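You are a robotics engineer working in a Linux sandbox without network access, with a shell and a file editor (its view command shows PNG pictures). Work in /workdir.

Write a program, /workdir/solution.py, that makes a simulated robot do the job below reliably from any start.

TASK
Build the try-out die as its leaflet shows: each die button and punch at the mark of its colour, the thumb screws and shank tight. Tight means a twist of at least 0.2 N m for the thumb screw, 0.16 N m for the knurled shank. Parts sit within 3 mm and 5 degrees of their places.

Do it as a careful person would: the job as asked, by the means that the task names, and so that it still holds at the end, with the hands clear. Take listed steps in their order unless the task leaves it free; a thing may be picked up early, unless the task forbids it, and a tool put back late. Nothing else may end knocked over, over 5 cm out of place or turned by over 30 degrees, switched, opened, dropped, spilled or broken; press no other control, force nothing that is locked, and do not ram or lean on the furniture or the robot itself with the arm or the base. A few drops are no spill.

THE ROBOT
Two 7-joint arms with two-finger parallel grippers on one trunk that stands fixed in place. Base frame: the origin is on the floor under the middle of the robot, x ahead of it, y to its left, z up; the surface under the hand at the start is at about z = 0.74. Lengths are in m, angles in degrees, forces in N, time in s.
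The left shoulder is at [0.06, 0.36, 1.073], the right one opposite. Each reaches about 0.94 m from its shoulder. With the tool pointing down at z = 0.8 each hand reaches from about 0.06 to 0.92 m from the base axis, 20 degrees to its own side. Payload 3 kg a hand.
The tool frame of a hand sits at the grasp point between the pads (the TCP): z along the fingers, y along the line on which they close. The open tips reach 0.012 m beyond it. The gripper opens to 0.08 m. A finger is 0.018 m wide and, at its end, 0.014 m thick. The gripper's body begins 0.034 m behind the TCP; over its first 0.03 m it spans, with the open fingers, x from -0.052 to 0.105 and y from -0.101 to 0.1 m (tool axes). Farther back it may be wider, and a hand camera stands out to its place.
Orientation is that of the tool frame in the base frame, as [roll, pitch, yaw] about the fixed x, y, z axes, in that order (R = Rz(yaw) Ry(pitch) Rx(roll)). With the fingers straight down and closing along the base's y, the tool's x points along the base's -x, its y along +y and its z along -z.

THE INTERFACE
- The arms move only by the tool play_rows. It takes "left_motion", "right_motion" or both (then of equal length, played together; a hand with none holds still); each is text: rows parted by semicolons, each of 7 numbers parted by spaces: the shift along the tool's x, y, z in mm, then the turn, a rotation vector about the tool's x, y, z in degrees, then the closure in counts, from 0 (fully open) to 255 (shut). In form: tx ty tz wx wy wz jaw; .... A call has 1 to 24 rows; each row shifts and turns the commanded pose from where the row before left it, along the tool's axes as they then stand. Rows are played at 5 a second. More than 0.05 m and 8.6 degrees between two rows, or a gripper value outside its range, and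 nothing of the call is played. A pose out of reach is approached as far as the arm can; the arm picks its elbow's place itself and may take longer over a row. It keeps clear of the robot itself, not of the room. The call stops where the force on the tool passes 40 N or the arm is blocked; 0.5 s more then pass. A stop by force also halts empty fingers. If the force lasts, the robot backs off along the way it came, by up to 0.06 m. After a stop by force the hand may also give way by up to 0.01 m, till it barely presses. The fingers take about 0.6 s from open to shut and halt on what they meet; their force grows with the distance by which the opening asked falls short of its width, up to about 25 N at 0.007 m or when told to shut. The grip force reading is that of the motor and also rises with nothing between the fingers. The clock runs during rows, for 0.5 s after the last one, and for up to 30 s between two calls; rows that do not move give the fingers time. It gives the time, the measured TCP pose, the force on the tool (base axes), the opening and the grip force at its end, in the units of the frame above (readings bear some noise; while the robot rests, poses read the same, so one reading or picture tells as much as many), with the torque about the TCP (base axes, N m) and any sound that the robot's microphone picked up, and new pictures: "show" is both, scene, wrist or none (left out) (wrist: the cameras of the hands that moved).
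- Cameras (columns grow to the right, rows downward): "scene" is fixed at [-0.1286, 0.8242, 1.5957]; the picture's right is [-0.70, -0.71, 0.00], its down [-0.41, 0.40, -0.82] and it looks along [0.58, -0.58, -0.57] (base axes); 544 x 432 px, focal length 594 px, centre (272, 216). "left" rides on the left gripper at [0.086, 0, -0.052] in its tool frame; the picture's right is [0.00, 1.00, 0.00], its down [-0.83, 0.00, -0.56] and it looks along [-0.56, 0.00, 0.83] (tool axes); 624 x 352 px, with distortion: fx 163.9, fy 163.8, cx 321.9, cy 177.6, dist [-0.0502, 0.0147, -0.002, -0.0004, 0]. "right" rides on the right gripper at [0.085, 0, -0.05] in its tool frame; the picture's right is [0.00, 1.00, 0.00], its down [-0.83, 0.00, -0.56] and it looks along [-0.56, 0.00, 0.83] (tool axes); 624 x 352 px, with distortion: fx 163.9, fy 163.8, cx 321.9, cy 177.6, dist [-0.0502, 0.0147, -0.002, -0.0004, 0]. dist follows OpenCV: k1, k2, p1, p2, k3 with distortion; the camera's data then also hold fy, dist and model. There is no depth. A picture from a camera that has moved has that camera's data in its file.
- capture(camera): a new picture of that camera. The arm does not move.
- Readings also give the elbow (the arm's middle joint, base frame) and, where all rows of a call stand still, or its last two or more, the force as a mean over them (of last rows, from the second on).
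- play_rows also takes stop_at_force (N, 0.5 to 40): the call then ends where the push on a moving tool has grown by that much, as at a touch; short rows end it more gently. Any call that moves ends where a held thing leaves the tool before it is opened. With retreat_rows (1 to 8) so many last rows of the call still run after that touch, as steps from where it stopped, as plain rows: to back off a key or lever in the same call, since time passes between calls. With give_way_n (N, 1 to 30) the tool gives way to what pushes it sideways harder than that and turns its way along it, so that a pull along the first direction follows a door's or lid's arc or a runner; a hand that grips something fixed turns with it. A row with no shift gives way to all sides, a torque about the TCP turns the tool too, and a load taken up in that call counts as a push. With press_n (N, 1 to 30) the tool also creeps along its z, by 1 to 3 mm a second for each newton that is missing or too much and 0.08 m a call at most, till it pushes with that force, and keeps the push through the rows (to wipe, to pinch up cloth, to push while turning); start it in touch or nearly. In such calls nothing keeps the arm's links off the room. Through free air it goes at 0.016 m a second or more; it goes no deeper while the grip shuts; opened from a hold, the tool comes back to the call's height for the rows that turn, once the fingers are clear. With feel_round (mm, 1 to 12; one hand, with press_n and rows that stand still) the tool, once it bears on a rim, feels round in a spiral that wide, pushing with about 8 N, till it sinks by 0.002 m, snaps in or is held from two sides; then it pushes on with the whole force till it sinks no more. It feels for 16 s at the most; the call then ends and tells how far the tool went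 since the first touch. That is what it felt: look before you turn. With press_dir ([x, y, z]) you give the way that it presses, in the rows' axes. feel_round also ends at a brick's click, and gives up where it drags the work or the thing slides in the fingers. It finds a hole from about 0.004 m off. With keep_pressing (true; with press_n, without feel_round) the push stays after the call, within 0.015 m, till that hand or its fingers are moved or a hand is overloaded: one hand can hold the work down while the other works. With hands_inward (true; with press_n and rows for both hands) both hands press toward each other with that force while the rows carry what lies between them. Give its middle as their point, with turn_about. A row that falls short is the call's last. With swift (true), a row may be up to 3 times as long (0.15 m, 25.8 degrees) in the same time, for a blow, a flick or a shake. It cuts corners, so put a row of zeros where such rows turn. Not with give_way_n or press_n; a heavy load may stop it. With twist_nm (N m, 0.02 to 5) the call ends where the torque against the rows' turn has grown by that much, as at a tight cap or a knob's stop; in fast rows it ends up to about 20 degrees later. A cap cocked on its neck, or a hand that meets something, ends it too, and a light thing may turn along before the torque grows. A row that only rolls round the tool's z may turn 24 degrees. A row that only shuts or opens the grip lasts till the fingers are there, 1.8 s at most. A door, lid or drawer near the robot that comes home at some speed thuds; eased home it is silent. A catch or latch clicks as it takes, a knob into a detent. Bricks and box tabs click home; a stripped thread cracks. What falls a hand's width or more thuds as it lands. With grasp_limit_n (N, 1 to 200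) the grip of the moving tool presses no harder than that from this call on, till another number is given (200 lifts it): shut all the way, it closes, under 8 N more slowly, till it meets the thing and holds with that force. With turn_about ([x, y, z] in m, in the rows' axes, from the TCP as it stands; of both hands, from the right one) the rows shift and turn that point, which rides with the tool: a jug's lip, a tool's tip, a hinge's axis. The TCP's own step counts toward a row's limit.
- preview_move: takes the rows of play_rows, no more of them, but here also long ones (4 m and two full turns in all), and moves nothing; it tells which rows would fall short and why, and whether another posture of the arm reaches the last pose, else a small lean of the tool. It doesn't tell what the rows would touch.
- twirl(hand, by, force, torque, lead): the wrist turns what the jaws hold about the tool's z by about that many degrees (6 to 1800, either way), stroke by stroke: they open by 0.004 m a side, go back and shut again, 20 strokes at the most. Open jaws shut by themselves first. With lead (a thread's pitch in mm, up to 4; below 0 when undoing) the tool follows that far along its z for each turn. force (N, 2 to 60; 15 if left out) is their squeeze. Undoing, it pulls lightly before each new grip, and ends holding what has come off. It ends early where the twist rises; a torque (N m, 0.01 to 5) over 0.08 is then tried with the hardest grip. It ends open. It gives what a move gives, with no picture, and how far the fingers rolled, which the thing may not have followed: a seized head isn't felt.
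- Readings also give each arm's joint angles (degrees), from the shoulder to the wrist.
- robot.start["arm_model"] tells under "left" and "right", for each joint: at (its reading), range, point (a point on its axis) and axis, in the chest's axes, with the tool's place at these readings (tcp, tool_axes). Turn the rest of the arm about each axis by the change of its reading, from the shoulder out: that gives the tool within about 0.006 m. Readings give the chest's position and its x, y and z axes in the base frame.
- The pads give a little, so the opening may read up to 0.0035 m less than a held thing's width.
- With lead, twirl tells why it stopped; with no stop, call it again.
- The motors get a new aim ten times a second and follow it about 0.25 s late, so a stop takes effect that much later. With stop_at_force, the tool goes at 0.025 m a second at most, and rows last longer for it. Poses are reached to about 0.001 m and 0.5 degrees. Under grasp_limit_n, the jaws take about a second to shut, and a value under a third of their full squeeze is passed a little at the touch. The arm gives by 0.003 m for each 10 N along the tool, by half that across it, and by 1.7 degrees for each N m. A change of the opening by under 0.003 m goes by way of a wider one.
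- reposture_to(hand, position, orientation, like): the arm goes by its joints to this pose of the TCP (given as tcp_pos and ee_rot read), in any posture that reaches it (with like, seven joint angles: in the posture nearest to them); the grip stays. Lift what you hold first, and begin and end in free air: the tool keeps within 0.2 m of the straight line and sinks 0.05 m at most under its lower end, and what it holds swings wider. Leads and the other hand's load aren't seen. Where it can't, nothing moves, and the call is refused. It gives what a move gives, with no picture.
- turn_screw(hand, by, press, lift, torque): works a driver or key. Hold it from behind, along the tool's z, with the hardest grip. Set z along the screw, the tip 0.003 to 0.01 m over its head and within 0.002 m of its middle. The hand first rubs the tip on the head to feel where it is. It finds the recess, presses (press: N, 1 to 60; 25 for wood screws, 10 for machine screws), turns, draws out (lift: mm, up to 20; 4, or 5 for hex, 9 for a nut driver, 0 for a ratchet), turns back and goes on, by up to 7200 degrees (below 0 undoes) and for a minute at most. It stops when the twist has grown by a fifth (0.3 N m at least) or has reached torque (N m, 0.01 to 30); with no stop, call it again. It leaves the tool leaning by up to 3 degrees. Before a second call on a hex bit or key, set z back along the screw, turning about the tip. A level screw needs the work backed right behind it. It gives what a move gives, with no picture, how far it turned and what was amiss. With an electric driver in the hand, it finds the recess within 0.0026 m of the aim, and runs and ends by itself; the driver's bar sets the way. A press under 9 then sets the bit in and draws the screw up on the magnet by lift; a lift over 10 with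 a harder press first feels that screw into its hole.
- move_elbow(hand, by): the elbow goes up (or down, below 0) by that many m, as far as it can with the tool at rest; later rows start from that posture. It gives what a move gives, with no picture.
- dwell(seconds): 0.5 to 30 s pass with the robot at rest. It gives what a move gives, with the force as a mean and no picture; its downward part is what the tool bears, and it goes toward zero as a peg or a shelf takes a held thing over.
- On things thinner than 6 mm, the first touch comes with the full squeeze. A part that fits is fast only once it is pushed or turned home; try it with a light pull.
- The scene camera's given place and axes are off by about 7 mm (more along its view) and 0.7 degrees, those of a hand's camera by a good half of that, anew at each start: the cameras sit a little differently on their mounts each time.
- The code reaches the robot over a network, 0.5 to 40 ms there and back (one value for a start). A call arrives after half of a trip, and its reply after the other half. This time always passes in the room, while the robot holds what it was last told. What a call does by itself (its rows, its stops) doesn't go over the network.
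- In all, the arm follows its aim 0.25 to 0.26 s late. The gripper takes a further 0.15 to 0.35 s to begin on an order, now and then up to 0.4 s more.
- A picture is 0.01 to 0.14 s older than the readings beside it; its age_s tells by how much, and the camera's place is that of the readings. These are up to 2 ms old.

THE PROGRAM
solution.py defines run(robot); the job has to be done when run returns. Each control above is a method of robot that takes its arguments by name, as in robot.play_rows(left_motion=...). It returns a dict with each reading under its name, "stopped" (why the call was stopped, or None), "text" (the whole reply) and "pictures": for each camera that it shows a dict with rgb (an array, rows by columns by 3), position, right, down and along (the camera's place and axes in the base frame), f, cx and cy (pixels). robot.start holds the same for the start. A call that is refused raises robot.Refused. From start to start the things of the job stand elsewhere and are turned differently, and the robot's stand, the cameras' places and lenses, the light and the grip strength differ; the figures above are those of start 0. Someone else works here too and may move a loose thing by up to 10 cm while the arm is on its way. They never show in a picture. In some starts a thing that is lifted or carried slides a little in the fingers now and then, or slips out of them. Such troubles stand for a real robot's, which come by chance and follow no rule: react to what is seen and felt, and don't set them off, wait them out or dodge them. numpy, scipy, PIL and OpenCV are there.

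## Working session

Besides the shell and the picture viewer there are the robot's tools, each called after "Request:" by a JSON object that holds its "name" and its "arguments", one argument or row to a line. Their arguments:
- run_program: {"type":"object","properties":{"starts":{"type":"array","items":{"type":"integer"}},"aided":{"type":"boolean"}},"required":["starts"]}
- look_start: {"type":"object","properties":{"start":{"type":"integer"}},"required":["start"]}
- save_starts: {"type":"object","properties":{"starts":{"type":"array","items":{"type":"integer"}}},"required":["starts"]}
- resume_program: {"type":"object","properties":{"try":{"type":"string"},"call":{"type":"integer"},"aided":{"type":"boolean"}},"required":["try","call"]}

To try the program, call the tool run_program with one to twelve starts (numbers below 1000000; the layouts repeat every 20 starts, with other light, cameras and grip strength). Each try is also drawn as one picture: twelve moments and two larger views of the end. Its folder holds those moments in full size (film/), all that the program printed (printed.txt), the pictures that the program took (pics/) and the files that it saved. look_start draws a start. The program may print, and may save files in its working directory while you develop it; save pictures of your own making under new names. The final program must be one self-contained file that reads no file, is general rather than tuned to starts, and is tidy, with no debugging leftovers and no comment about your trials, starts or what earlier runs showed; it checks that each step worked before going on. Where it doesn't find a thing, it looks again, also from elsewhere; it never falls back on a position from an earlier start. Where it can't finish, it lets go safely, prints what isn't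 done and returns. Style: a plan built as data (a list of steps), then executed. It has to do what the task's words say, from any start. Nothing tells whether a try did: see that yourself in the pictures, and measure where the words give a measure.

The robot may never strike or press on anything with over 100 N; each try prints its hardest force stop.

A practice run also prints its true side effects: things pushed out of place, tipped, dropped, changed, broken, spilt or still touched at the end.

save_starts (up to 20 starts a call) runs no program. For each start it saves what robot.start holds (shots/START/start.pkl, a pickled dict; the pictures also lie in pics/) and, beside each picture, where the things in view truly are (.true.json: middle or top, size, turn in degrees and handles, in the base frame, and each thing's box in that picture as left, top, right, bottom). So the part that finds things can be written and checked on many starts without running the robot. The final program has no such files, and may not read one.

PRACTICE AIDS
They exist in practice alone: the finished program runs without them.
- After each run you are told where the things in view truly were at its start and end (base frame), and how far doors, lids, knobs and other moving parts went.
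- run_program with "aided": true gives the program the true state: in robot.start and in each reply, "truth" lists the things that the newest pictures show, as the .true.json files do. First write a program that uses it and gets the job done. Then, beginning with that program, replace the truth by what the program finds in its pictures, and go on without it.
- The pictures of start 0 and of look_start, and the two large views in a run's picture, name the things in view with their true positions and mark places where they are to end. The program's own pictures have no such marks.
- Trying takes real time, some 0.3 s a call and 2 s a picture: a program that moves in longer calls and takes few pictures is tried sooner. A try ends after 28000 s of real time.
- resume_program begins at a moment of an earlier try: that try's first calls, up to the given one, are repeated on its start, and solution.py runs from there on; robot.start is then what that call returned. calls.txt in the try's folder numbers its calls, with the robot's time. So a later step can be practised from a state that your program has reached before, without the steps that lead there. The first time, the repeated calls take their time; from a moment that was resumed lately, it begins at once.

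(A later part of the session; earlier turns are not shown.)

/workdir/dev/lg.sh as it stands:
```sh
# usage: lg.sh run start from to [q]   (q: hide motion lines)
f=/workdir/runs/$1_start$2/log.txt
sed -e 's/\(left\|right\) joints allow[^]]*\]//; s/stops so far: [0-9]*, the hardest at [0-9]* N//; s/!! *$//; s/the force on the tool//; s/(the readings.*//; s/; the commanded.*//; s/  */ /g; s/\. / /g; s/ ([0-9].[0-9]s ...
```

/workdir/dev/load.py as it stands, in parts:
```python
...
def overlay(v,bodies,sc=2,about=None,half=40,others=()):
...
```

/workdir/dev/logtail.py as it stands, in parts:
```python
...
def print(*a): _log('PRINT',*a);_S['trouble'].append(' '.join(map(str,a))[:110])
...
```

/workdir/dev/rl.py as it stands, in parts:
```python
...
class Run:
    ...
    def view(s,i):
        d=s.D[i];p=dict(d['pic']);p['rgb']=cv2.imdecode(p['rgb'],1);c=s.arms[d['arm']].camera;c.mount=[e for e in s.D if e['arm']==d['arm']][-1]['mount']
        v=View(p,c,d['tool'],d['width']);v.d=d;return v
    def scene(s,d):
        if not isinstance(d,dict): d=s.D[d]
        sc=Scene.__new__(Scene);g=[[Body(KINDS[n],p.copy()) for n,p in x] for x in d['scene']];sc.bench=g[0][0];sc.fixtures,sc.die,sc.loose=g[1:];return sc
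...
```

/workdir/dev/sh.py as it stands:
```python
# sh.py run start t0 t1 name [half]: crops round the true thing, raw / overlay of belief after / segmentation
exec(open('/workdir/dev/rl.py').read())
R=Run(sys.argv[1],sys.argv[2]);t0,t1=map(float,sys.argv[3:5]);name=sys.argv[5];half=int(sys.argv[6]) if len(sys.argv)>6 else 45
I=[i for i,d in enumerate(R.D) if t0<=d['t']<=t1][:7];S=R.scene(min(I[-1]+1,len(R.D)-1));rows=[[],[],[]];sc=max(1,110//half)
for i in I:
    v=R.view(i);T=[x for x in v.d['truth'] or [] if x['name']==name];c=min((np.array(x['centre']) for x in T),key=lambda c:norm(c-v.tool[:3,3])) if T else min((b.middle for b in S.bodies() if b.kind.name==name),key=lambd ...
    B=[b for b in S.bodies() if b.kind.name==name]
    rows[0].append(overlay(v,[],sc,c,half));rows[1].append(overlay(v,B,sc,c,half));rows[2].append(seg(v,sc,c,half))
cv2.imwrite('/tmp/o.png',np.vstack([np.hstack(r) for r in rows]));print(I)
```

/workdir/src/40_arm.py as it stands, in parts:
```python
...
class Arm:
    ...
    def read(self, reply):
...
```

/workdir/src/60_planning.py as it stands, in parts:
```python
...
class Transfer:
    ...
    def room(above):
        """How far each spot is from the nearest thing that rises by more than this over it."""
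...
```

```bash
cd /workdir; export OMP_NUM_THREADS=1; python dev/sh.py 023 105 947 1046 "silver punch" 55; cp /tmp/o.png /tmp/o1.png; python dev/sh.py 023 105 1060 1071 "silver punch" 55; sed -n 1,330p src/30_vision.py
```

```text
[121, 122, 123, 124, 125, 126, 127]
[128, 129, 130]


# ------------------------------------------------------------------ pictures

DULL, BRIGHT, BORE = range(3)  # metal is bright where it mirrors what is above it
BENCH_TINT = 0.908, 1.0, 1.057


@functools.cache
def network():
    """The layers of a small convolutional network that tells what each pixel shows: weights and biases."""
    values = np.sinh(np.frombuffer(zlib.decompress(base64.b64decode(NETWORK)), np.int8) / 20) / 10
    layers = []
    for shape in [(3, 3, 12, 24)] + [(3, 3, 24, 24)] * 6 + [(24, 13)]:
        weights, biases, values = np.split(values.astype(np.float32), [np.prod(shape), np.prod(shape) + shape[-1]])
        layers.append((weights.reshape(shape), biases))
    return layers


def recognise(rgb):
    """For each pixel of a picture: how likely each colour is, and whether it is dull, bright or a bore."""
    def convolve(image, layer):
        (weights, biases), (rows, columns) = network()[layer], image.shape[:2]
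        padded = np.pad(image, ((1, 1), (1, 1), (0, 0)))
        return np.maximum(sum(padded[i:i + rows, j:j + columns] @ weights[i, j] for i, j in np.ndindex(3, 3)) + biases, 0)

    def level(image, depth):
        fine = convolve(image, min(1 + depth, 3))
        if depth == 4:
            return fine
        coarse = level(cv2.resize(fine, None, fx=0.5, fy=0.5), depth + 1)
        return convolve(fine + cv2.resize(coarse, fine.shape[1::-1], interpolation=cv2.INTER_NEAREST), max(6 - depth, 4))

    shades = np.log((rgb + 10) / 100) @ np.array([[1 / 3, 4, 0], [1 / 3, -4, -4], [1 / 3, 0, 4]], np.float32)
    quarters = np.concatenate([shades[i::2, j::2] for i, j in np.ndindex(2, 2)], -1)
    weights, biases = network()[-1]
    verdicts = np.moveaxis(level(convolve(quarters, 0), 0) @ weights + biases, -1, 0)
    odds = np.exp([cv2.resize(np.clip(verdict, -60, 60), rgb.shape[1::-1]).ravel() for verdict in verdicts])
    bright, bore = odds[-2:] / (1 + odds[-2:])
    return np.float16(odds[:-2] / odds[:-2].sum(0)), np.float16([1 - bright, bright * (1 - bore), bore])


class Camera:
    """A hand camera: its lens, its colour cast, and where it sits on the tool."""

    def __init__(self, picture, tool):
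        self.focal, self.centre = np.array([picture["f"], picture["fy"]]), np.array([picture["cx"], picture["cy"]])
        self.distortion = np.array(picture["dist"], float)
        axes = Rotation.from_matrix(np.transpose([picture[key] for key in ("right", "down", "along")])).as_matrix()
        self.mount = inverse(tool) @ frame(picture["position"], axes)
        self.rows, self.columns = picture["rgb"].shape[:2]
        pixels = np.indices((self.rows, self.columns))[::-1].reshape(2, -1).T
        flat = cv2.undistortPoints(((pixels - self.centre) / self.focal)[:, None], np.eye(3), self.distortion)[:, 0]
        self.rays = unit(np.c_[flat, np.ones(len(flat))]).astype(np.float32)
        self.whites = [np.median(picture["rgb"][-14:, self.columns // 3:-self.columns // 3] + 1.0, axis=(0, 1))]

    @property
    def cast(self):
        """How white looks in this camera, by the white body of the hand and then by the first views of the bench."""
        return np.median([white / white.mean() for white in self.whites[:20]], 0).astype(np.float32)

    def project(self, points):
        """The pixel (column, row) of each point in the camera's frame."""
        depth = np.maximum(points[..., 2], MM)
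        x, y = np.clip(points[..., 0] / depth, -3, 3), np.clip(points[..., 1] / depth, -3, 3)
        k1, k2, p1, p2, k3 = self.distortion
        r2 = x * x + y * y
        radial = 1 + r2 * (k1 + r2 * (k2 + r2 * k3)) + 2 * p1 * y + 2 * p2 * x
        return np.stack([x * radial + p2 * r2, y * radial + p1 * r2], -1) * self.focal + self.centre


class View:
    """One picture of a hand camera."""

    def __init__(self, picture, camera, tool, opening):
        self.camera, self.tool = camera, tool
        self.fingers = Body(fingers(round(opening / MM)), tool)
        rgb = picture["rgb"].astype(np.float32)
        balanced = rgb * 120 / np.median(rgb + 1) / camera.cast
        self.light = (balanced / 120) ** 2.2
        self.colours, self.sheens = recognise(balanced)
        bench = rgb.reshape(-1, 3)[self.colours[SLATE] > 0.5]
        if len(bench) > 8000:
            camera.whites.append(np.mean(bench + 1, 0) / BENCH_TINT)

    @property
    def pose(self):
        return self.tool @ self.camera.mount

    @property
    def eye(self):
        return self.pose[:3, 3]

    def project(self, points):
        return self.camera.project(apply(inverse(self.pose), points))

    def frames(self, pixels):
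        """Which of these pixels lie inside the picture."""
        columns, rows = pixels[..., 0], pixels[..., 1]
        return (columns > 20) & (columns < self.camera.columns - 20) & (rows > 3) & (rows < self.camera.rows - 3)

    def behind_hand(self, rays):
        """How far each ray runs till it meets the camera's own hand (inf: it passes)."""
        return np.where(rays @ self.tool[:3, 2] < 0.33, 0, self.fingers.hit(self.eye, rays, 1.5 * MM))

    def light_at(self, pixels):
        return cv2.remap(self.light, pixels.astype(np.float32), None, cv2.INTER_CUBIC)


class Backdrop:
    """A view with the known bodies drawn into it: whatever differs from them is something new in front."""

    def __init__(self, view, bodies):
        self.view, self.eye = view, view.eye
        self.rays = view.camera.rays @ view.pose[:3, :3].T.astype(np.float32)
        self.depth = view.behind_hand(self.rays)
        self.colour = np.full(len(self.rays), ROOM, np.uint8)
        self.votes = {}
        for body in bodies:
            self.add(body)

    def add(self, body):
        depth = body.hit(self.eye, self.rays, MM if body.kind.is_round else 0)
        nearer = depth < self.depth
        self.depth[nearer], self.colour[nearer] = depth[nearer], body.kind.colour
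        self.votes = {}
        if body.kind in BARE_STEEL:
            self.add(Body(BARE_STEEL[body.kind], body.pose))

    def evidence(self, points, colour, sheens=None):
        """For each point: whether it is in sight, and how its pixel speaks for (1) or against (-1) that colour."""
        view = self.view
        if colour not in self.votes:
            wanted, known = np.float32([view.colours[colour], np.take_along_axis(view.colours, self.colour[None], 0)[0]])
            if colour == BLACK:  # it is easily taken for the dark plate
                wanted += view.colours[DARK] * np.where(self.colour == DARK, 0.23, 0.7)
                known[self.colour == DARK] = 0
            self.votes = {colour: np.where(self.colour == colour, 0.3 * wanted, 1.3 * wanted - 0.7 * known) - 0.3}
        pixels = view.project(points)
        seen = view.frames(pixels)
        index = np.rint(pixels).astype(int) @ (1, view.camera.columns) * seen
        seen &= norm(points - self.eye) < self.depth[index] + 2 * MM
        votes = self.votes[colour][index] * seen
        if sheens is not None:
            mirrors_bench = (sheens == DULL) & (colour == SILVER)
            votes *= np.where(votes > 0, 0.3 + 0.7 * view.sheens[sheens, index], 1 - 0.7 * mirrors_bench)
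        return seen & (self.colour[index] != colour), votes


# ------------------------------------------------------------------ fitting shapes to pictures

def freedom(x=0.0, y=0.0, z=0.0, roll=0.0, pitch=0.0, yaw=0.0, axes=np.eye(3)):
    """The steps by which a pose may be off: mm along and degrees about the given axes, one to a row."""
    return np.r_[x * MM, y * MM, z * MM, np.radians([roll, pitch, yaw])][:, None] * np.kron(np.eye(2), axes.T)


MOUNT_FREEDOM = freedom(4, 4, 10, 0.7, 0.7, 0.7)


def match_edges(view, body, others, span):
    """The body's edge points in a view, their normals, how far along them an edge is seen, and how clearly."""
    eye = view.eye
    points, tangents = body.outline(eye)
    rays, ranges = unit(points - eye), norm(points - eye)
    seen = view.frames(view.project(points)) & (view.behind_hand(rays) > ranges)
    for other in others:
        if other is not body and seen.any():
            seen &= other.hit(eye, rays) > ranges - 2 * MM
    if not seen.any():
        return np.zeros((0, 3)), np.zeros((0, 2)), np.zeros(0), np.zeros(0)
    points, pixels = points[seen], view.project(points[seen])
    normals = unit(view.project(points + tangents[seen] * MM / 10) - pixels)[:, ::-1] * (-1, 1)
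    offsets = np.arange(-span - 1, span + 1.1, 0.5)
    light = view.light_at(pixels[:, None] + offsets[:, None] * normals[:, None])
    slope = norm(light[:, 2:] - light[:, :-2])
    before, here, after = slope[:, :-2], slope[:, 1:-1], slope[:, 2:]
    contrast = here / (norm(light[:, 2:-2]) + 0.15) * ((here > before) & (here >= after))
    best = np.arange(len(points)), np.argmax(contrast * np.exp(-(offsets[2:-2] / span) ** 2), 1)
    shift = 0.25 * (before - after)[best] / np.minimum((before - 2 * here + after)[best], -1e-9)
    clarity = contrast[best] ** 2 / (contrast[best] ** 2 + 0.08 ** 2)
    return points, normals, offsets[2:-2][best[1]] + np.clip(shift, -0.25, 0.25), clarity


def align(groups, views, others, spans, cameras=()):
    """Moves each group of bodies, and the mounts of the given cameras, till the edges lie on those in the views.

    groups: pairs of (bodies that move as one, their freedom). spans: how many pixels are searched in each round.
    """
    freedoms = [free for _, free in groups] + [MOUNT_FREEDOM] * len(cameras)
    others = [*others, *(body for bodies, _ in groups for body in bodies)]
    total = np.zeros(6 * len(freedoms))
    for span in spans:
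        normal, pull = np.eye(len(total)), -total
        for view, (index, (bodies, free)) in itertools.product(views, enumerate(groups)):
            for body in bodies:
                points, normals, offsets, clarity = match_edges(view, body, others, span)
                moved = view.project(points[:, None] + np.eye(3) * 1e-5) - view.project(points)[:, None]
                slope = np.einsum("nij,nj->ni", moved, normals) / 1e-5
                effect = np.zeros((len(points), len(freedoms), 6))
                effect[:, index] = np.c_[slope, np.cross(points - bodies[0].middle, slope)] @ free.T
                if view.camera in cameras:
                    slope, local = slope @ view.pose[:3, :3], apply(inverse(view.pose), points)
                    column = len(groups) + cameras.index(view.camera)
                    effect[:, column] = -np.c_[slope, np.cross(local, slope)] @ MOUNT_FREEDOM.T
                effect = effect.reshape(len(points), len(total))
                weight = clarity / (1 + (offsets / (0.3 * span)) ** 2) / max(span / 1.5, 1) ** 2
                normal, pull = normal + effect.T @ (effect * weight[:, None]), pull + effect.T @ (weight * offsets)
        change = np.linalg.solve(normal, pull)
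        total += change
        steps = [part @ free for part, free in zip(change.reshape(-1, 6), freedoms)]
        for (bodies, _), step in zip(groups, steps):
            move_together(bodies, nudged(frame(bodies[0].middle), step) @ shifted(bodies[0].pose, -bodies[0].middle))
        for camera, step in zip(cameras, steps[len(groups):]):
            camera.mount = camera.mount @ nudged(np.eye(4), step)


def agreement(bodies, views, others):
    """The share of the bodies' edges that lie on edges in the views."""
    offsets, clarity = np.hstack([match_edges(view, body, [*others, *bodies], 2)[2:] for view in views for body in bodies])
    return np.sum(clarity * np.exp(-offsets ** 2)) / (len(offsets) + 10)


def lock_on(bodies, free, views, others, guesses=()):
    """Aligns bodies that move as one: from where they are, else also from poses round about. Gives the agreement."""
    def aligned(pose, span):
        move_together(bodies, pose)
        align([(bodies, free)], views, others, np.geomspace(span, 1.5, 4 + span // 3))
        return agreement(bodies, views, others), bodies[0].pose

    before, dice = bodies[0].pose, np.random.default_rng(0)
    share, pose = aligned(before, 4)
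    if share < 0.6:
        guesses = [before, *guesses, *(nudged(before, step) for step in dice.normal(size=(8, 6)) @ free)]
        rival = max((aligned(guess, 18) for guess in guesses), key=lambda option: option[0])
        if rival[0] > share + 0.04:
            share, pose = rival
    move_together(bodies, pose)
    return share


def coverage(kind, poses, backdrops, place):
    """For each pose near a place: the area that looks like the kind less the area that does not, and the area in sight."""
    every = 1 + len(kind.shape.skin[0]) // 450
    points, normals, bores = (samples[::every] for samples in kind.shape.skin)
    points, normals = apply(poses, points), normals @ np.swapaxes(poses[:, :3, :3], 1, 2)
    score, whole = 0, 0
    for backdrop in backdrops:
        to_eye = backdrop.eye - points
        squareness = np.einsum("psk,psk->ps", to_eye, normals)
        area = np.maximum(squareness, 0) / norm(to_eye) ** 3
        sheens = np.where(bores, BORE, 2 * squareness * normals[..., 2] > to_eye[..., 2]) if kind.is_round else None
        seen, votes = backdrop.evidence(points, kind.colour, sheens)
        score, whole = score + np.sum(area * votes, 1), whole + np.sum(area * seen, 1)
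    patch = every * kind.shape.spacing ** 2 / sum(norm(backdrop.eye - place) ** -2 for backdrop in backdrops)
    return score * patch, whole * patch


def likeness(body, backdrops):
    """How well the views bear out a body: 1 if it is plainly there, -1 if it is plainly not, 0 if it is hidden."""
    score, whole = coverage(body.kind, body.pose[None], backdrops, body.middle)
    return score[0] / (whole[0] + 15 * MM ** 2)


def is_there(body, backdrops):
    """Whether the views bear out a body, and at least two of them each by itself."""
    return likeness(body, backdrops) > 0.25 and sum(likeness(body, [backdrop]) > 0.2 for backdrop in backdrops) > 1


def sightings(colour, backdrops, grid, blur):
    """The places of a grid where two or more views agree on something new of that colour, the plainest first."""
    votes, voters, loudest = 0, 0.3, 0
    for backdrop in backdrops:
        seen, value = backdrop.evidence(grid, colour)
        weight = np.minimum(0.25 / norm(grid - backdrop.eye), 1) ** 2
        votes, voters, loudest = votes + weight * value, voters + weight * seen, np.maximum(loudest, weight * value)
    share = ndimage.gaussian_filter(np.maximum((votes - loudest) / voters, 0), blur)
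    peaks = (share == ndimage.maximum_filter(share, np.round(4 * np.array(blur) + 1).astype(int))) & (share > 0.02)
    return grid[peaks][np.argsort(-share[peaks])]


def slant(kind, poses):
    """By how many degrees each pose is off standing or lying on a flat place."""
    offs = np.degrees(np.arccos(np.clip(poses[:, 2, 2:3], -1, 1))) - (0, *kind.lies, 180)
    return offs[np.arange(len(offs)), np.abs(offs).argmin(1)]


def plausibility(kind, poses, backdrops, place, support):
    """The coverage of each pose, less something where it leans, floats over its support or is sunk in it."""
    shape, score = kind.shape, coverage(kind, poses, backdrops, place)[0]
    if support:
        feelers = apply(poses, np.vstack([shape.hull[::3], np.linspace(shape.low, shape.high, 9) * UP]))
        gap = np.min([body.distance(feelers, 20 * MM) for body in support], axis=(0, 2))
        score -= 0.15 * np.abs(score) * (np.abs(slant(kind, poses)) > 5) + np.maximum(np.abs(gap) - MM, 0) * shape.reach
    return score


def best_poses(kind, seeds, free, backdrops, support, rounds=14):
    """Improves the likeliest of these poses by random trials. Gives those that differ, the best first."""
    shape, dice, place = kind.shape, np.random.default_rng(0), apply(seeds[0], kind.shape.middle)
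    poses, scores = seeds, plausibility(kind, seeds, backdrops, place, support)
    for size, count in zip(np.geomspace(1, 0.1, rounds), np.geomspace(24, 4, rounds).astype(int)):
        order = np.argsort(-scores)
        best_of_each_tilt = np.sort(np.unique(np.round(poses[order, 2, 2] * 2.6), return_index=True)[1])
        order = np.r_[order[best_of_each_tilt], np.delete(order, best_of_each_tilt)][:count]
        tried = np.repeat(poses[order], 100 // len(order), 0)
        steps = dice.normal(size=(len(tried), 6)) * (dice.random((len(tried), 6)) < 0.7) @ free * size
        middles = apply(tried, [shape.middle])[:, 0] + steps[:, :3]
        tried[:, :3, :3] = Rotation.from_rotvec(steps[:, 3:]).as_matrix() @ tried[:, :3, :3]
        slight = np.radians(slant(kind, tried))[:, None]
        righting = unit(np.cross(tried[:, :3, 2], UP)) * slight * (np.abs(slight) * shape.reach < 4 * MM)
        tried[:, :3, :3] = Rotation.from_rotvec(righting).as_matrix() @ tried[:, :3, :3]
        tried[:, :3, 3] = middles - tried[:, :3, :3] @ shape.middle
        rated = np.c_[scores[order], plausibility(kind, tried, backdrops, place, support).reshape(len(order), -1)]
        tried = np.concatenate([poses[order, None], tried.reshape(len(order), -1, 4, 4)], 1)
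        poses, scores = tried[np.arange(len(order)), rated.argmax(1)], rated.max(1)
    poses = poses[np.argsort(-scores)]
    ends = apply(poses, [shape.low * UP, shape.high * UP]).reshape(-1, 6)
    return [pose for index, pose in enumerate(poses) if np.all(norm(ends[:index] - ends[index]) > 4 * MM)]
```

View /tmp/o1.png

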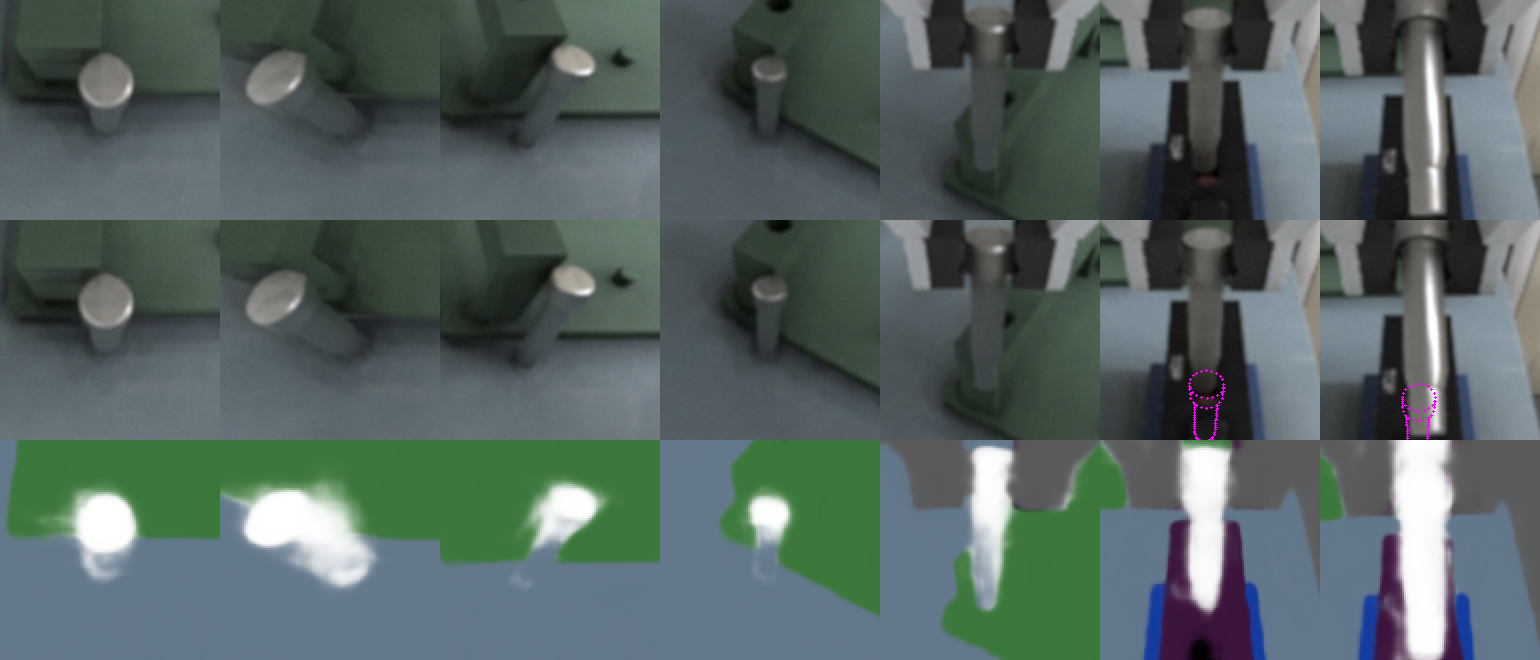

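View /tmp/o.png

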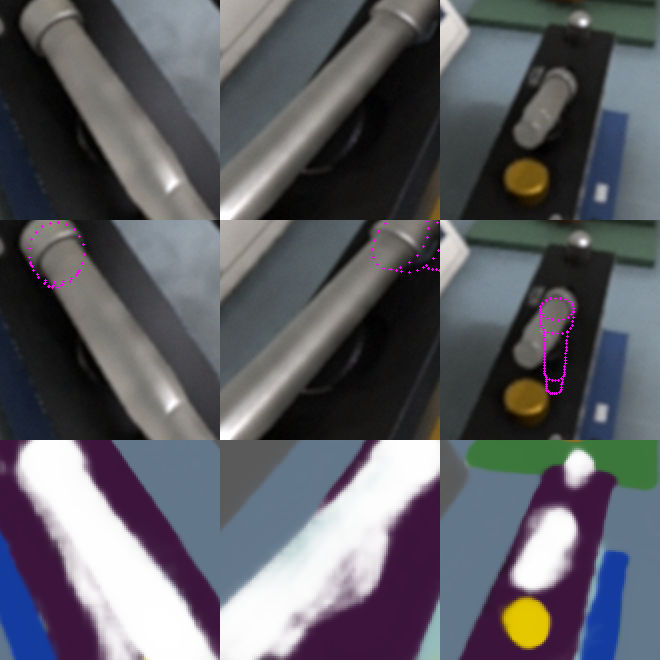

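```bash
cd /workdir; sh dev/lg.sh 023 103 1015 1040 | tail -22; echo; sh dev/lg.sh 023 103 1325 1380; echo; sh dev/lg.sh 023 104 1270 2020 q
```

```text
1015.4  play_ r 1 stop_=10 [ 276.4 -600.6 894.9] F [-0.2, -0.4, 0.0] w 13.9
1020.7  play_ r 24 give_=2 stop_=10 [ 275.8 -601.2 849.7] F [0.0, 0.4, 0.1] w 13.9
1021.6  play_ r 2 give_=2 stop_=10 [ 275.7 -600.9 848.6] F [0.3, -0.4, -0.3] w 13.9
1021.6 lower True
1021.6 let_go
1022.8  play_ r 1 [ 275.7 -600.9 848.7] F [0.3, 0.5, 0.7] w 24.1 [-153 42 86 158 -42 48 -109.]
1024.5  play_ r 5 [ 275.1 -608 867.1] F [0.2, 0.7, -0.1] w 24.1 [-156 43 90 157 -41 52 -110.]
1024.5 holds True black punch [ 276 -598.6 779.5] y84.3 t0.0 err [ 0 -0.6 -65 ] trueT 0 off [0 0 0.]
1025.8  play_ r 1 [ 275 -607.9 867.1] F [0.2, 0.7, 0.1] w 79.7 [-156 43 90 157 -41 52 -110.]
1031.3  play_ r 24 [ 348.7 -417.7 1073.6] F [-0.4, 0.1, 0.5] w 79.7 [-136 55 139 151 -35 91 20.]
1032.5  play_ r 3 [ 360.8 -396.1 1073.2] F [-0.6, -0.4, -0.2] w 79.7 [-138 62 139 156 -36 81 26.]
1033.8  move_ r 1 by=0.07292763426130455 [ 360.7 -396.1 1073 ] F [-0.3, -0.8, -0.1] w 79.7
1033.8 PRINT fit the black punch: it found no way there; nothing moved
1033.8 recover

1326.3  play_ r 13 give_=2 stop_=10 [ 248.8 -637.9 869.2] F [-0.3, 0.6, 2.2] w 24.1
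1326.3 lower True
1326.3 let_go
1327.5  play_ r 1 [ 249 -638 868.2] F [0.6, 0.0, -0.3] w 33.9 [-42 -2 -13 154 -3 48 -2.]
1329.8  play_ r 8 [ 253.5 -644.1 907.2] F [-0.5, -0.2, 0.3] w 33.9 [-42 -8 -13 152 -4 55 -1.]
1329.8 holds True thumb screw [ 248.4 -636.9 828 ] y-50.8 t0.0 err [ 0.4 0.1 -32 ] trueT 1 off [0 0 0.]
1331.1  play_ r 1 [ 253.5 -644.2 907.1] F [0.0, -0.4, 0.4] w 80.3 [-42 -8 -13 152 -4 55 -1.]
1332.8  play_ r 5 [ 297.6 -685.8 916.2] F [-0.4, -0.4, 0.0] w 80.3 [-41 -9 -14 155 -4 34 -6.]
1333.8  view 150
1336.4  play_ r 8 [ 318.9 -706.8 916.2] F [0.7, 0.5, 0.1] w 80.3 [-43 -4 -11 150 -1 34 37.]
1337.4  view 151
1340.6  play_ r 12 [ 297.5 -722.9 916.3] F [-0.6, 0.8, -0.1] w 80.3 [-40 -4 -17 149 -2 34 -40.]
1341.6  view 152
1341.6 find_die die shoe [ 275.9 -598.2 740 ] y54.4 t0.0 err [-0.1 -0.2 -0.5] trueT 0
1341.6 went_down True thumb screw [ 248.2 -636.7 828 ] y-50.8 t0.0 err [0.2 0.3 0 ] trueT 0
1341.6 STEP tighten the thumb screw cpu 252
1341.6 PRINT tighten the thumb screw: the right hand finds no clear way
1341.6 recover
1355.7  play_ r 5 [ 346.1 -667.4 889.3] F [-0.6, 0.5, 0.4] w 80.3 [-35 -2 -13 153 -1 29 -46.]
1356.7  view 153
1359.3  play_ r 8 [ 325.3 -648.4 888.9] F [-0.9, -0.6, 0.4] w 80.3 [-37 -6 -11 158 -2 28 -0.]
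1360.3  view 154
1360.3 find_die die shoe [ 275.9 -598 740 ] y54.4 t0.0 err [-0.1 -0 -0.5] trueT 0
1360.3 PRINT tighten the thumb screw: the right hand finds no clear way
1360.3 recover
1371.0  play_ r 1 [ 325.5 -647.3 889.1] F [0.2, -0.1, 0.9] w 80.3 [-37 -6 -11 158 -2 28 -0.]
1372.0  view 155
1374.6  play_ r 8 [ 345.4 -667.6 888.6] F [-0.1, -0.4, 0.1] w 80.3 [-34 -2 -14 152 -0 30 -47.]
1375.6  view 156
1375.6 find_die die shoe [ 275.8 -598 740 ] y54.4 t0.0 err [-0.2 0 -0.5] trueT 0
1375.6 PRINT tighten the thumb screw: the right hand finds no clear way
1375.6 Traceback (most recent call last):

1274.8 went_down True thumb screw [ 598.1 -147 828 ] y135.8 t0.0 err [0.1 0 0 ] trueT 0
1274.8 STEP fit the thumb screw cpu 186
1287.0 plan_transfer thumb screw [682.8 169.5 752.2] y15.4 t0.0 err [-0.2 -0.5 0.2] trueT 0 left cost 0.8 lean 10 hold [ 6.4 0 39.4] y180.0 t170.0 out [ 0 0 30.]
1287.0 take thumb screw
1302.3 check_load thumb screw [682.9 168.3 783.2] y-89.6 t0.5 err [-0.3 -0.8 0.2] trueT 1 hold [ 5.9 0 38.9] y180.0 t170.0
1302.3 put thumb screw
1305.1  play_ l 24 [664.5 112.9 841.8] F [-0.7, -1.2, -0.7] w 0.0 [ 17 36 4 102 11 44 -108.] !! stopped in row 8 (left hand): the held thing left the tool
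1305.1 PRINT fit the thumb screw: the thumb screw slipped
1305.1 recover
1351.4 find_parts missing ['thumb screw']
1351.4 overview
1459.1 find_parts missing ['thumb screw']
1459.1 overview
1557.9 plan_transfer thumb screw [783.2 106.1 741.6] y15.6 t46.5 err [-5.8 16.1 6 ] trueT 78 BLOCKED
1557.9 plan_transfer thumb screw [783.2 106.1 741.6] y15.6 t46.5 err [-5.8 16.1 6 ] trueT 78 BLOCKED
1557.9 plan_transfer thumb screw [783.2 106.1 741.6] y15.6 t46.5 err [-5.8 16.1 6 ] trueT 78 BLOCKED
1557.9 plan_transfer thumb screw [783.2 106.1 741.6] y15.6 t46.5 err [-5.8 16.1 6 ] trueT 78 BLOCKED
1557.9 plan_transfer thumb screw [783.2 106.1 741.6] y15.6 t46.5 err [-5.8 16.1 6 ] trueT 78 BLOCKED
1557.9 plan_transfer thumb screw [783.2 106.1 741.6] y15.6 t46.5 err [-5.8 16.1 6 ] trueT 78 BLOCKED
1557.9 plan_push 100.0
1557.9 PRINT fit the thumb screw: the thumb screw can neither be gripped nor pushed free
1557.9 recover
1599.5 overview
1695.3 find_parts missing ['thumb screw']
1695.3 overview
1785.1 overview
1896.7 plan_transfer thumb screw [795.1 107.3 790.7] y8.8 t156.3 err [-0.4 15.2 21.4] trueT 78 BLOCKED
1896.7 plan_transfer thumb screw [795.1 107.3 790.7] y8.8 t156.3 err [-0.4 15.2 21.4] trueT 78 BLOCKED
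1896.7 plan_transfer thumb screw [795.1 107.3 790.7] y8.8 t156.3 err [-0.4 15.2 21.4] trueT 78 BLOCKED
1896.7 plan_transfer thumb screw [795.1 107.3 790.7] y8.8 t156.3 err [-0.4 15.2 21.4] trueT 78 BLOCKED
1896.7 plan_transfer thumb screw [795.1 107.3 790.7] y8.8 t156.3 err [-0.4 15.2 21.4] trueT 78 BLOCKED
1896.7 plan_transfer thumb screw [795.1 107.3 790.7] y8.8 t156.3 err [-0.4 15.2 21.4] trueT 78 BLOCKED
1896.7 plan_transfer thumb screw [795.1 107.3 790.7] y8.8 t156.3 err [-0.4 15.2 21.4] trueT 78 BLOCKED
1896.7 plan_transfer thumb screw [795.1 107.3 790.7] y8.8 t156.3 err [-0.4 15.2 21.4] trueT 78 BLOCKED
1896.7 plan_push 100.0
1896.7 PRINT fit the thumb screw: the thumb screw can neither be gripped nor pushed free
1896.7 recover
1927.3 plan_transfer thumb screw [781.3 104.4 740.9] y-16.7 t55.2 err [-5.8 14.9 2.9] trueT 78 BLOCKED
1927.3 plan_transfer thumb screw [781.3 104.4 740.9] y-16.7 t55.2 err [-5.8 14.9 2.9] trueT 78 BLOCKED
1927.3 plan_transfer thumb screw [781.3 104.4 740.9] y-16.7 t55.2 err [-5.8 14.9 2.9] trueT 78 BLOCKED
1927.3 plan_transfer thumb screw [781.3 104.4 740.9] y-16.7 t55.2 err [-5.8 14.9 2.9] trueT 78 BLOCKED
1927.3 plan_transfer thumb screw [781.3 104.4 740.9] y-16.7 t55.2 err [-5.8 14.9 2.9] trueT 78 BLOCKED
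1927.3 plan_transfer thumb screw [781.3 104.4 740.9] y-16.7 t55.2 err [-5.8 14.9 2.9] trueT 78 BLOCKED
1927.3 plan_push 22.9 [831.5 126 782.1] y97.2 t142.0 [-19 3 0.]
1927.3 push thumb screw
1965.6 plan_transfer thumb screw [834.1 104.5 749.8] y148.1 t73.5 err [11.6 13.8 5.8] trueT 78 BLOCKED
1965.6 plan_transfer thumb screw [834.1 104.5 749.8] y148.1 t73.5 err [11.6 13.8 5.8] trueT 78 BLOCKED
1965.6 plan_transfer thumb screw [834.1 104.5 749.8] y148.1 t73.5 err [11.6 13.8 5.8] trueT 78 BLOCKED
1965.6 plan_transfer thumb screw [834.1 104.5 749.8] y148.1 t73.5 err [11.6 13.8 5.8] trueT 78 BLOCKED
1965.6 plan_transfer thumb screw [834.1 104.5 749.8] y148.1 t73.5 err [11.6 13.8 5.8] trueT 78 BLOCKED
1965.6 plan_transfer thumb screw [834.1 104.5 749.8] y148.1 t73.5 err [11.6 13.8 5.8] trueT 78 BLOCKED
1965.6 plan_push 23.7 [772.2 120.1 780.7] y89.6 t142.0 [18 5 0.]
1965.6 push thumb screw
2000.5 plan_transfer thumb screw [806.9 114.7 790 ] y18.5 t178.3 err [ 4.1 18.1 19 ] trueT 78 BLOCKED
2000.5 plan_transfer thumb screw [806.9 114.7 790 ] y18.5 t178.3 err [ 4.1 18.1 19 ] trueT 78 BLOCKED
2000.5 plan_transfer thumb screw [806.9 114.7 790 ] y18.5 t178.3 err [ 4.1 18.1 19 ] trueT 78 BLOCKED
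2000.5 plan_transfer thumb screw [806.9 114.7 790 ] y18.5 t178.3 err [ 4.1 18.1 19 ] trueT 78 left cost 20.9 lean 42 hold [-5.8 0 3.1] y0.0 t40.0 out [ 0 0 30.]
2000.5 take thumb screw
2017.6 PRINT fit the thumb screw: the fingers did not close on the thumb screw
2017.6 Traceback (most recent call last):
```

```bash
cd /workdir; export OMP_NUM_THREADS=1; sh dev/lg.sh 023 104 1535 1560 | grep -v plan_tr;  sh dev/lg.sh 023 104 1900 2001 | grep -v "plan_tr" | grep "view\|play" | tail -32; python dev/sh.py 023 104 1915 1966 "thumb screw" 55
```

```text
1542.3  play_ r 17 [ 360.4 -397.4 1075.3] F [0.6, 0.2, -0.6] w 80.1 [-21 -48 12 158 10 69 -16.]
1548.0  play_ l 24 [708.6 140.1 844.9] F [0.0, -0.3, 0.2] w 79.8 [ 10 40 10 95 -9 46 -125.]
1548.7  play_ l 1 [711.4 137 842.4] F [-0.2, -0.3, -0.8] w 79.8 [ 10 41 10 94 -9 46 -126.]
1549.8  view 207
1551.8  play_ l 6 [702.9 83.6 849.3] F [-1.1, -0.5, 0.5] w 79.8 [ 28 37 -5 104 -35 23 -109.]
1552.9  view 208
1556.9  play_ l 15 [782.3 202.8 842.4] F [0.3, 0.0, 0.2] w 79.8 [ -2 59 16 62 10 70 -118.]
1557.9  view 209
1557.9 plan_push 100.0
1557.9 PRINT fit the thumb screw: the thumb screw can neither be gripped nor pushed free
1557.9 recover
1921.1  view 268
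1923.2  play_ l 6 [705.5 84.7 839.5] F [-0.9, 1.0, -0.2] w 79.8 [ 36 39 -14 105 -24 20 -117.]
1924.2  view 269
1926.2  play_ l 6 [731.4 180.2 837.6] F [0.0, 0.5, -0.3] w 79.8 [ 7 42 9 92 -8 46 -160.]
1927.3  view 270
1933.3  play_ l 1 [731.5 180.1 837.8] F [-1.2, -0.8, 0.0] w 0.0 [ 7 42 9 92 -8 46 -160.]
1939.2  play_ l 24 [823.7 157.4 826 ] F [0.9, -0.2, 0.0] w 0.0 [ 3 60 9 67 39 50 -100.]
1940.0  play_ l 1 [828.4 157 821.8] F [0.4, 0.8, -0.3] w 0.0 [ 3 62 9 65 38 51 -100.]
1943.1  play_ l 13 stop_=10 [831.9 125.7 781.9] F [0.4, -0.2, -0.1] w 0.0
1945.6  play_ l 10 stop_=15 [815 128.2 782.3] F [1.6, -0.5, -0.8] w 0.0
1947.4  play_ l 5 [814.6 141.1 798.2] F [0.0, -0.3, 0.9] w 0.0 [ 4 62 11 69 39 46 -102.]
1948.5  play_ l 1 [814.7 141.1 798.2] F [-0.4, -0.8, -0.7] w 19.6 [ 4 62 11 69 39 46 -102.]
1950.4  play_ l 1 [814.7 141.1 798.2] F [0.4, 0.5, 0.2] w 79.9 [ 4 62 11 69 39 46 -102.]
1956.1  play_ l 23 [680.6 111.5 841.1] F [0.3, 0.0, 0.3] w 79.9 [ 17 38 6 99 -6 43 -110.]
1957.1  view 271
1958.8  play_ l 4 [721 78.7 859.7] F [-0.4, -0.1, -0.7] w 79.9 [ 16 44 9 85 -8 52 -123.]
1959.8  view 272
1964.5  play_ l 19 [722.8 70.6 843.7] F [-1.0, 0.4, -0.5] w 79.9 [ 23 40 1 102 28 16 -46.]
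1965.6  view 273
1971.2  play_ l 1 [722.8 70.6 843.8] F [0.2, 0.8, -0.5] w 0.1 [ 23 40 1 102 28 16 -46.]
1974.3  play_ l 11 [772.6 152.5 819.3] F [0.8, -0.2, -0.4] w 0.1 [ -7 55 23 82 28 45 -105.]
1977.5  play_ l 13 stop_=10 [772.9 119.5 781.4] F [-0.2, 1.1, 0.6] w 0.1
1980.0  play_ l 10 stop_=15 [786.3 124 780.5] F [-0.7, 0.8, -1.0] w 0.1
1982.3  play_ l 8 [785.7 149 812.4] F [-0.2, -0.2, -0.6] w 0.1 [ -6 58 22 76 27 47 -103.]
1983.5  play_ l 1 [785.7 149 812.5] F [-0.1, 0.0, 0.8] w 19.8 [ -6 58 22 76 27 47 -103.]
1985.0  play_ l 1 [785.7 149 812.5] F [0.2, 0.3, 0.2] w 80.2 [ -6 58 22 76 27 47 -103.]
1990.5  play_ l 22 [733.5 138 884.2] F [-0.2, -0.6, -0.4] w 80.2 [ 3 42 19 87 -16 54 -123.]
1991.5  view 274
1996.4  play_ l 20 [797.8 171 839.8] F [0.2, -0.1, -0.8] w 80.2 [ 2 49 14 87 18 30 -65.]
1997.5  view 275
1999.5  play_ l 6 [756.6 88.7 881.3] F [0.8, 0.0, -0.4] w 80.2 [ 16 40 6 97 18 21 -41.]
2000.5  view 276
[268, 269, 270, 271, 272, 273]
```

View /tmp/o.png

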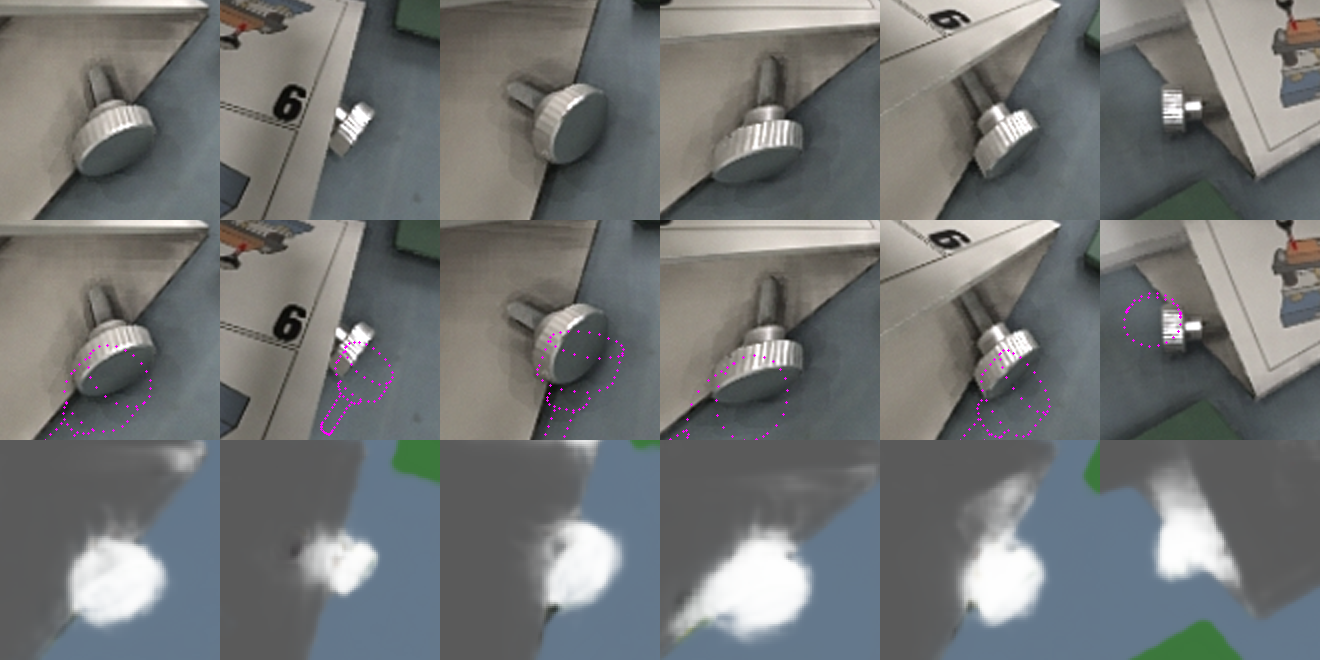

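View /workdir/runs/023_start104/film.png

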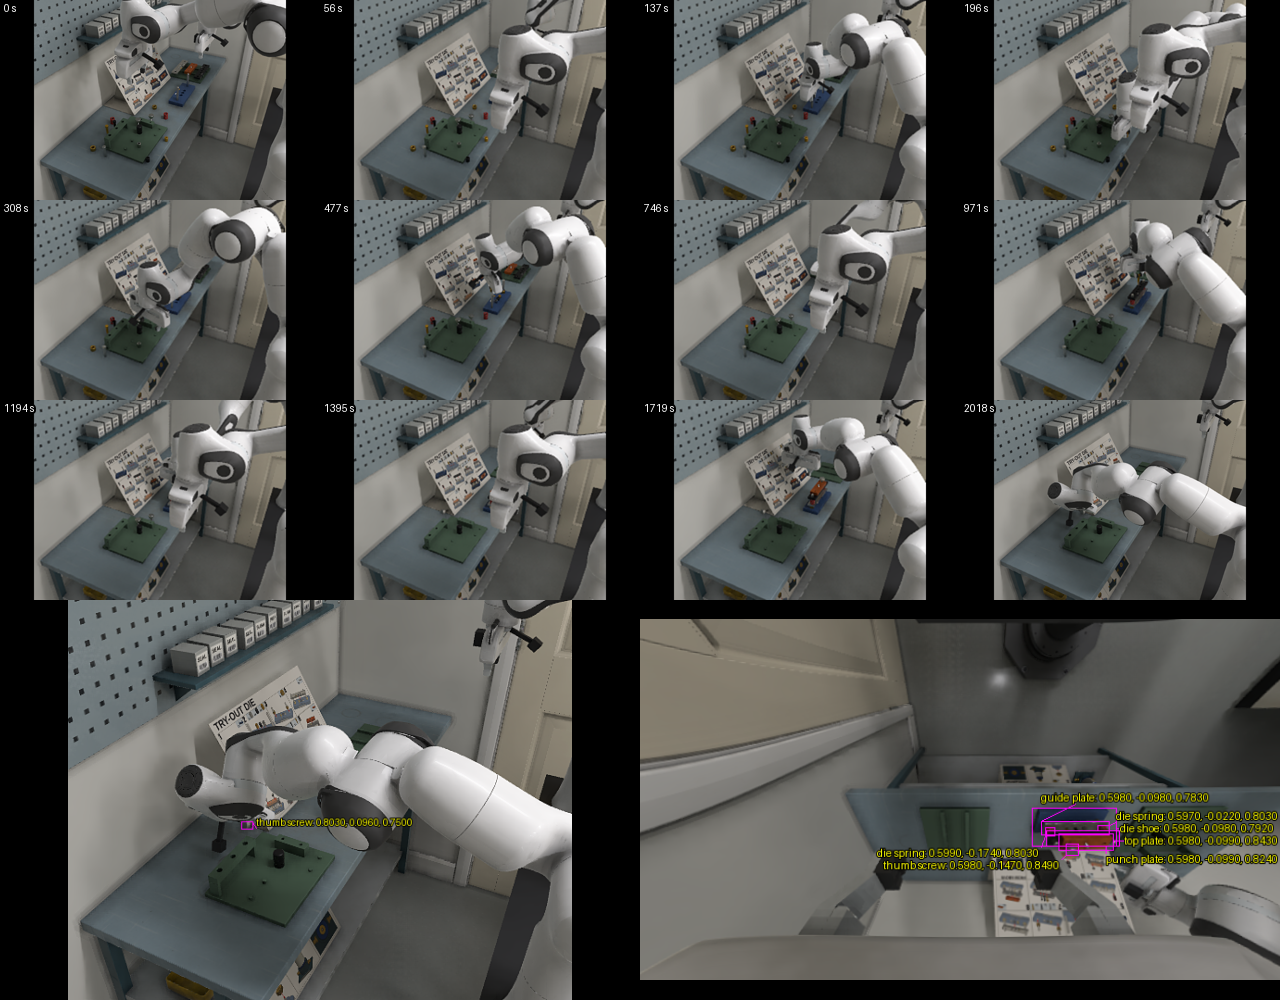

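```bash
cd /workdir; export OMP_NUM_THREADS=1; cat dev/load.py; cat > /tmp/a.py <<'E'
exec(open('/workdir/dev/rl.py').read())
R=Run(23,104);S=R.scene(270);ims=[]
for i in 270,275:
    v=R.view(i);ims.append(cv2.resize(overlay(v,[S.room[1]],2),(1248,704)))
cv2.imwrite('/tmp/o.png',np.vstack(ims));print(S.bench.pose,[t for t in v.d['truth'] if 'screw' in t['name']])
E
python /tmp/a.py
```

```text
import glob,pickle,sys,time
for f in sorted(glob.glob('/workdir/src/*.py')): exec(compile(open(f).read(),f,'exec'))
np.set_printoptions(precision=2,suppress=True,linewidth=200)
class Fake: pass
View.rgb=property(lambda v:120*v.light**(1/2.2))
def load(n,run='01[23]',only=None):
    D=pickle.load(open(glob.glob(f'/workdir/runs/{run}_start{n}/data.pkl')[0],'rb'));r=Fake();r.start=D['start'];arms={k:Arm(r,k) for k in('left','right')};views=[]
    for v in D['views']:
        if only and v['tag']!=only: continue
        p=dict(v['pic']);p['rgb']=cv2.imdecode(p['rgb'],1);w=View(p,arms[v['arm']].camera,v['tool'],v['width']);w.d=v;views.append(w)
    truth=[]
    for v in D['views']:
        for t in v['truth'] or []:
            if not any(norm(np.subtract(t['centre'],s['centre']))<.003 and s['name']==t['name'] for s in truth): truth.append(t)
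    return arms,views,truth
def overlay(v,bodies,sc=2,about=None,half=40,others=()):
    im=np.clip(v.rgb[...,::-1],0,255).astype('uint8');im=cv2.resize(im,None,fx=sc,fy=sc,interpolation=cv2.INTER_CUBIC)
    for b in bodies:
        X=match_edges(v,b,[*bodies,*others],2)[0]
        for u in (v.project(X)+0.5)*sc-0.5: cv2.circle(im,(int(round(u[0])),int(round(u[1]))),1 if sc>1 else 0,(255,0,255),-1)
    if about is not None:
        u=np.clip(v.project(about),half,(624-half,352-half)).astype(int);im=im[(u[1]-half)*sc:(u[1]+half)*sc,(u[0]-half)*sc:(u[0]+half)*sc]
    else: im=im[:250*sc]
    return im[::-1,::-1]
def grid(ims,cols):
    while len(ims)%cols: ims.append(ims[0]*0)
    return np.vstack([np.hstack(ims[i:i+cols]) for i in range(0,len(ims),cols)])
def pr(p): return '%s y%.1f t%.1f'%((p[:3,3]*1000).round(1),heading(p[:,1])-90,angle_between(p[:3,2],UP))
def mesh(x,y,z): return np.stack(np.meshgrid(x,y,z,indexing='ij'),-1)
PAL=np.array([(90,90,90),(140,120,100),(60,120,60),(160,60,20),(190,190,150),(60,20,60),(0,100,255),(0,200,230),(0,0,200),(0,0,0),(255,255,255)]+[(255,0,255)]*5,'uint8')
def seg(v,sc=2,about=None,half=40):
    im=(v.colours.astype('f').T@PAL[:11]).reshape(352,624,3).astype('uint8');im=cv2.resize(im,None,fx=sc,fy=sc,interpolation=cv2.INTER_NEAREST)
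    if about is not None:
        u=np.clip(v.project(about),half,(624-half,352-half)).astype(int);im=im[(u[1]-half)*sc:(u[1]+half)*sc,(u[0]-half)*sc:(u[0]+half)*sc]
    else: im=im[:250*sc]
    return im[::-1,::-1]
def strip(views,p,n=7,half=30,sc=3,bodies=()):
    vs=sorted([v for v in views if v.frames(v.project(p)) and v.behind_hand(unit(p-v.eye)[None])[0]>1],key=lambda v:norm(v.eye-p))[:n]
    a=[overlay(v,bodies,sc,p,half) for v in vs];b=[seg(v,sc,p,half) for v in vs];z=[np.zeros((2*half*sc,2*half*sc,3),'uint8')]*(n-len(a));return a+z+b+z
[[ 1.   -0.    0.    0.73]
 [ 0.    1.    0.   -0.11]
 [ 0.    0.    1.    0.74]
 [ 0.    0.    0.    1.  ]] [{'name': 'thumb screw', 'centre': [0.598, -0.147, 0.849], 'size': [0.025, 0.025, 0.042], 'yaw': 0.0, 'tilt': 0, 'foot_top_z': [0.828, 0.87]}, {'name': 'thumb screw', 'centre': [0.803, 0.096, 0.75], 'size': [0.025, 0.025, 0.042], 'yaw': -22.0, 'tilt': 78, 'foot_top_z': [0.732, 0.768]}]
```

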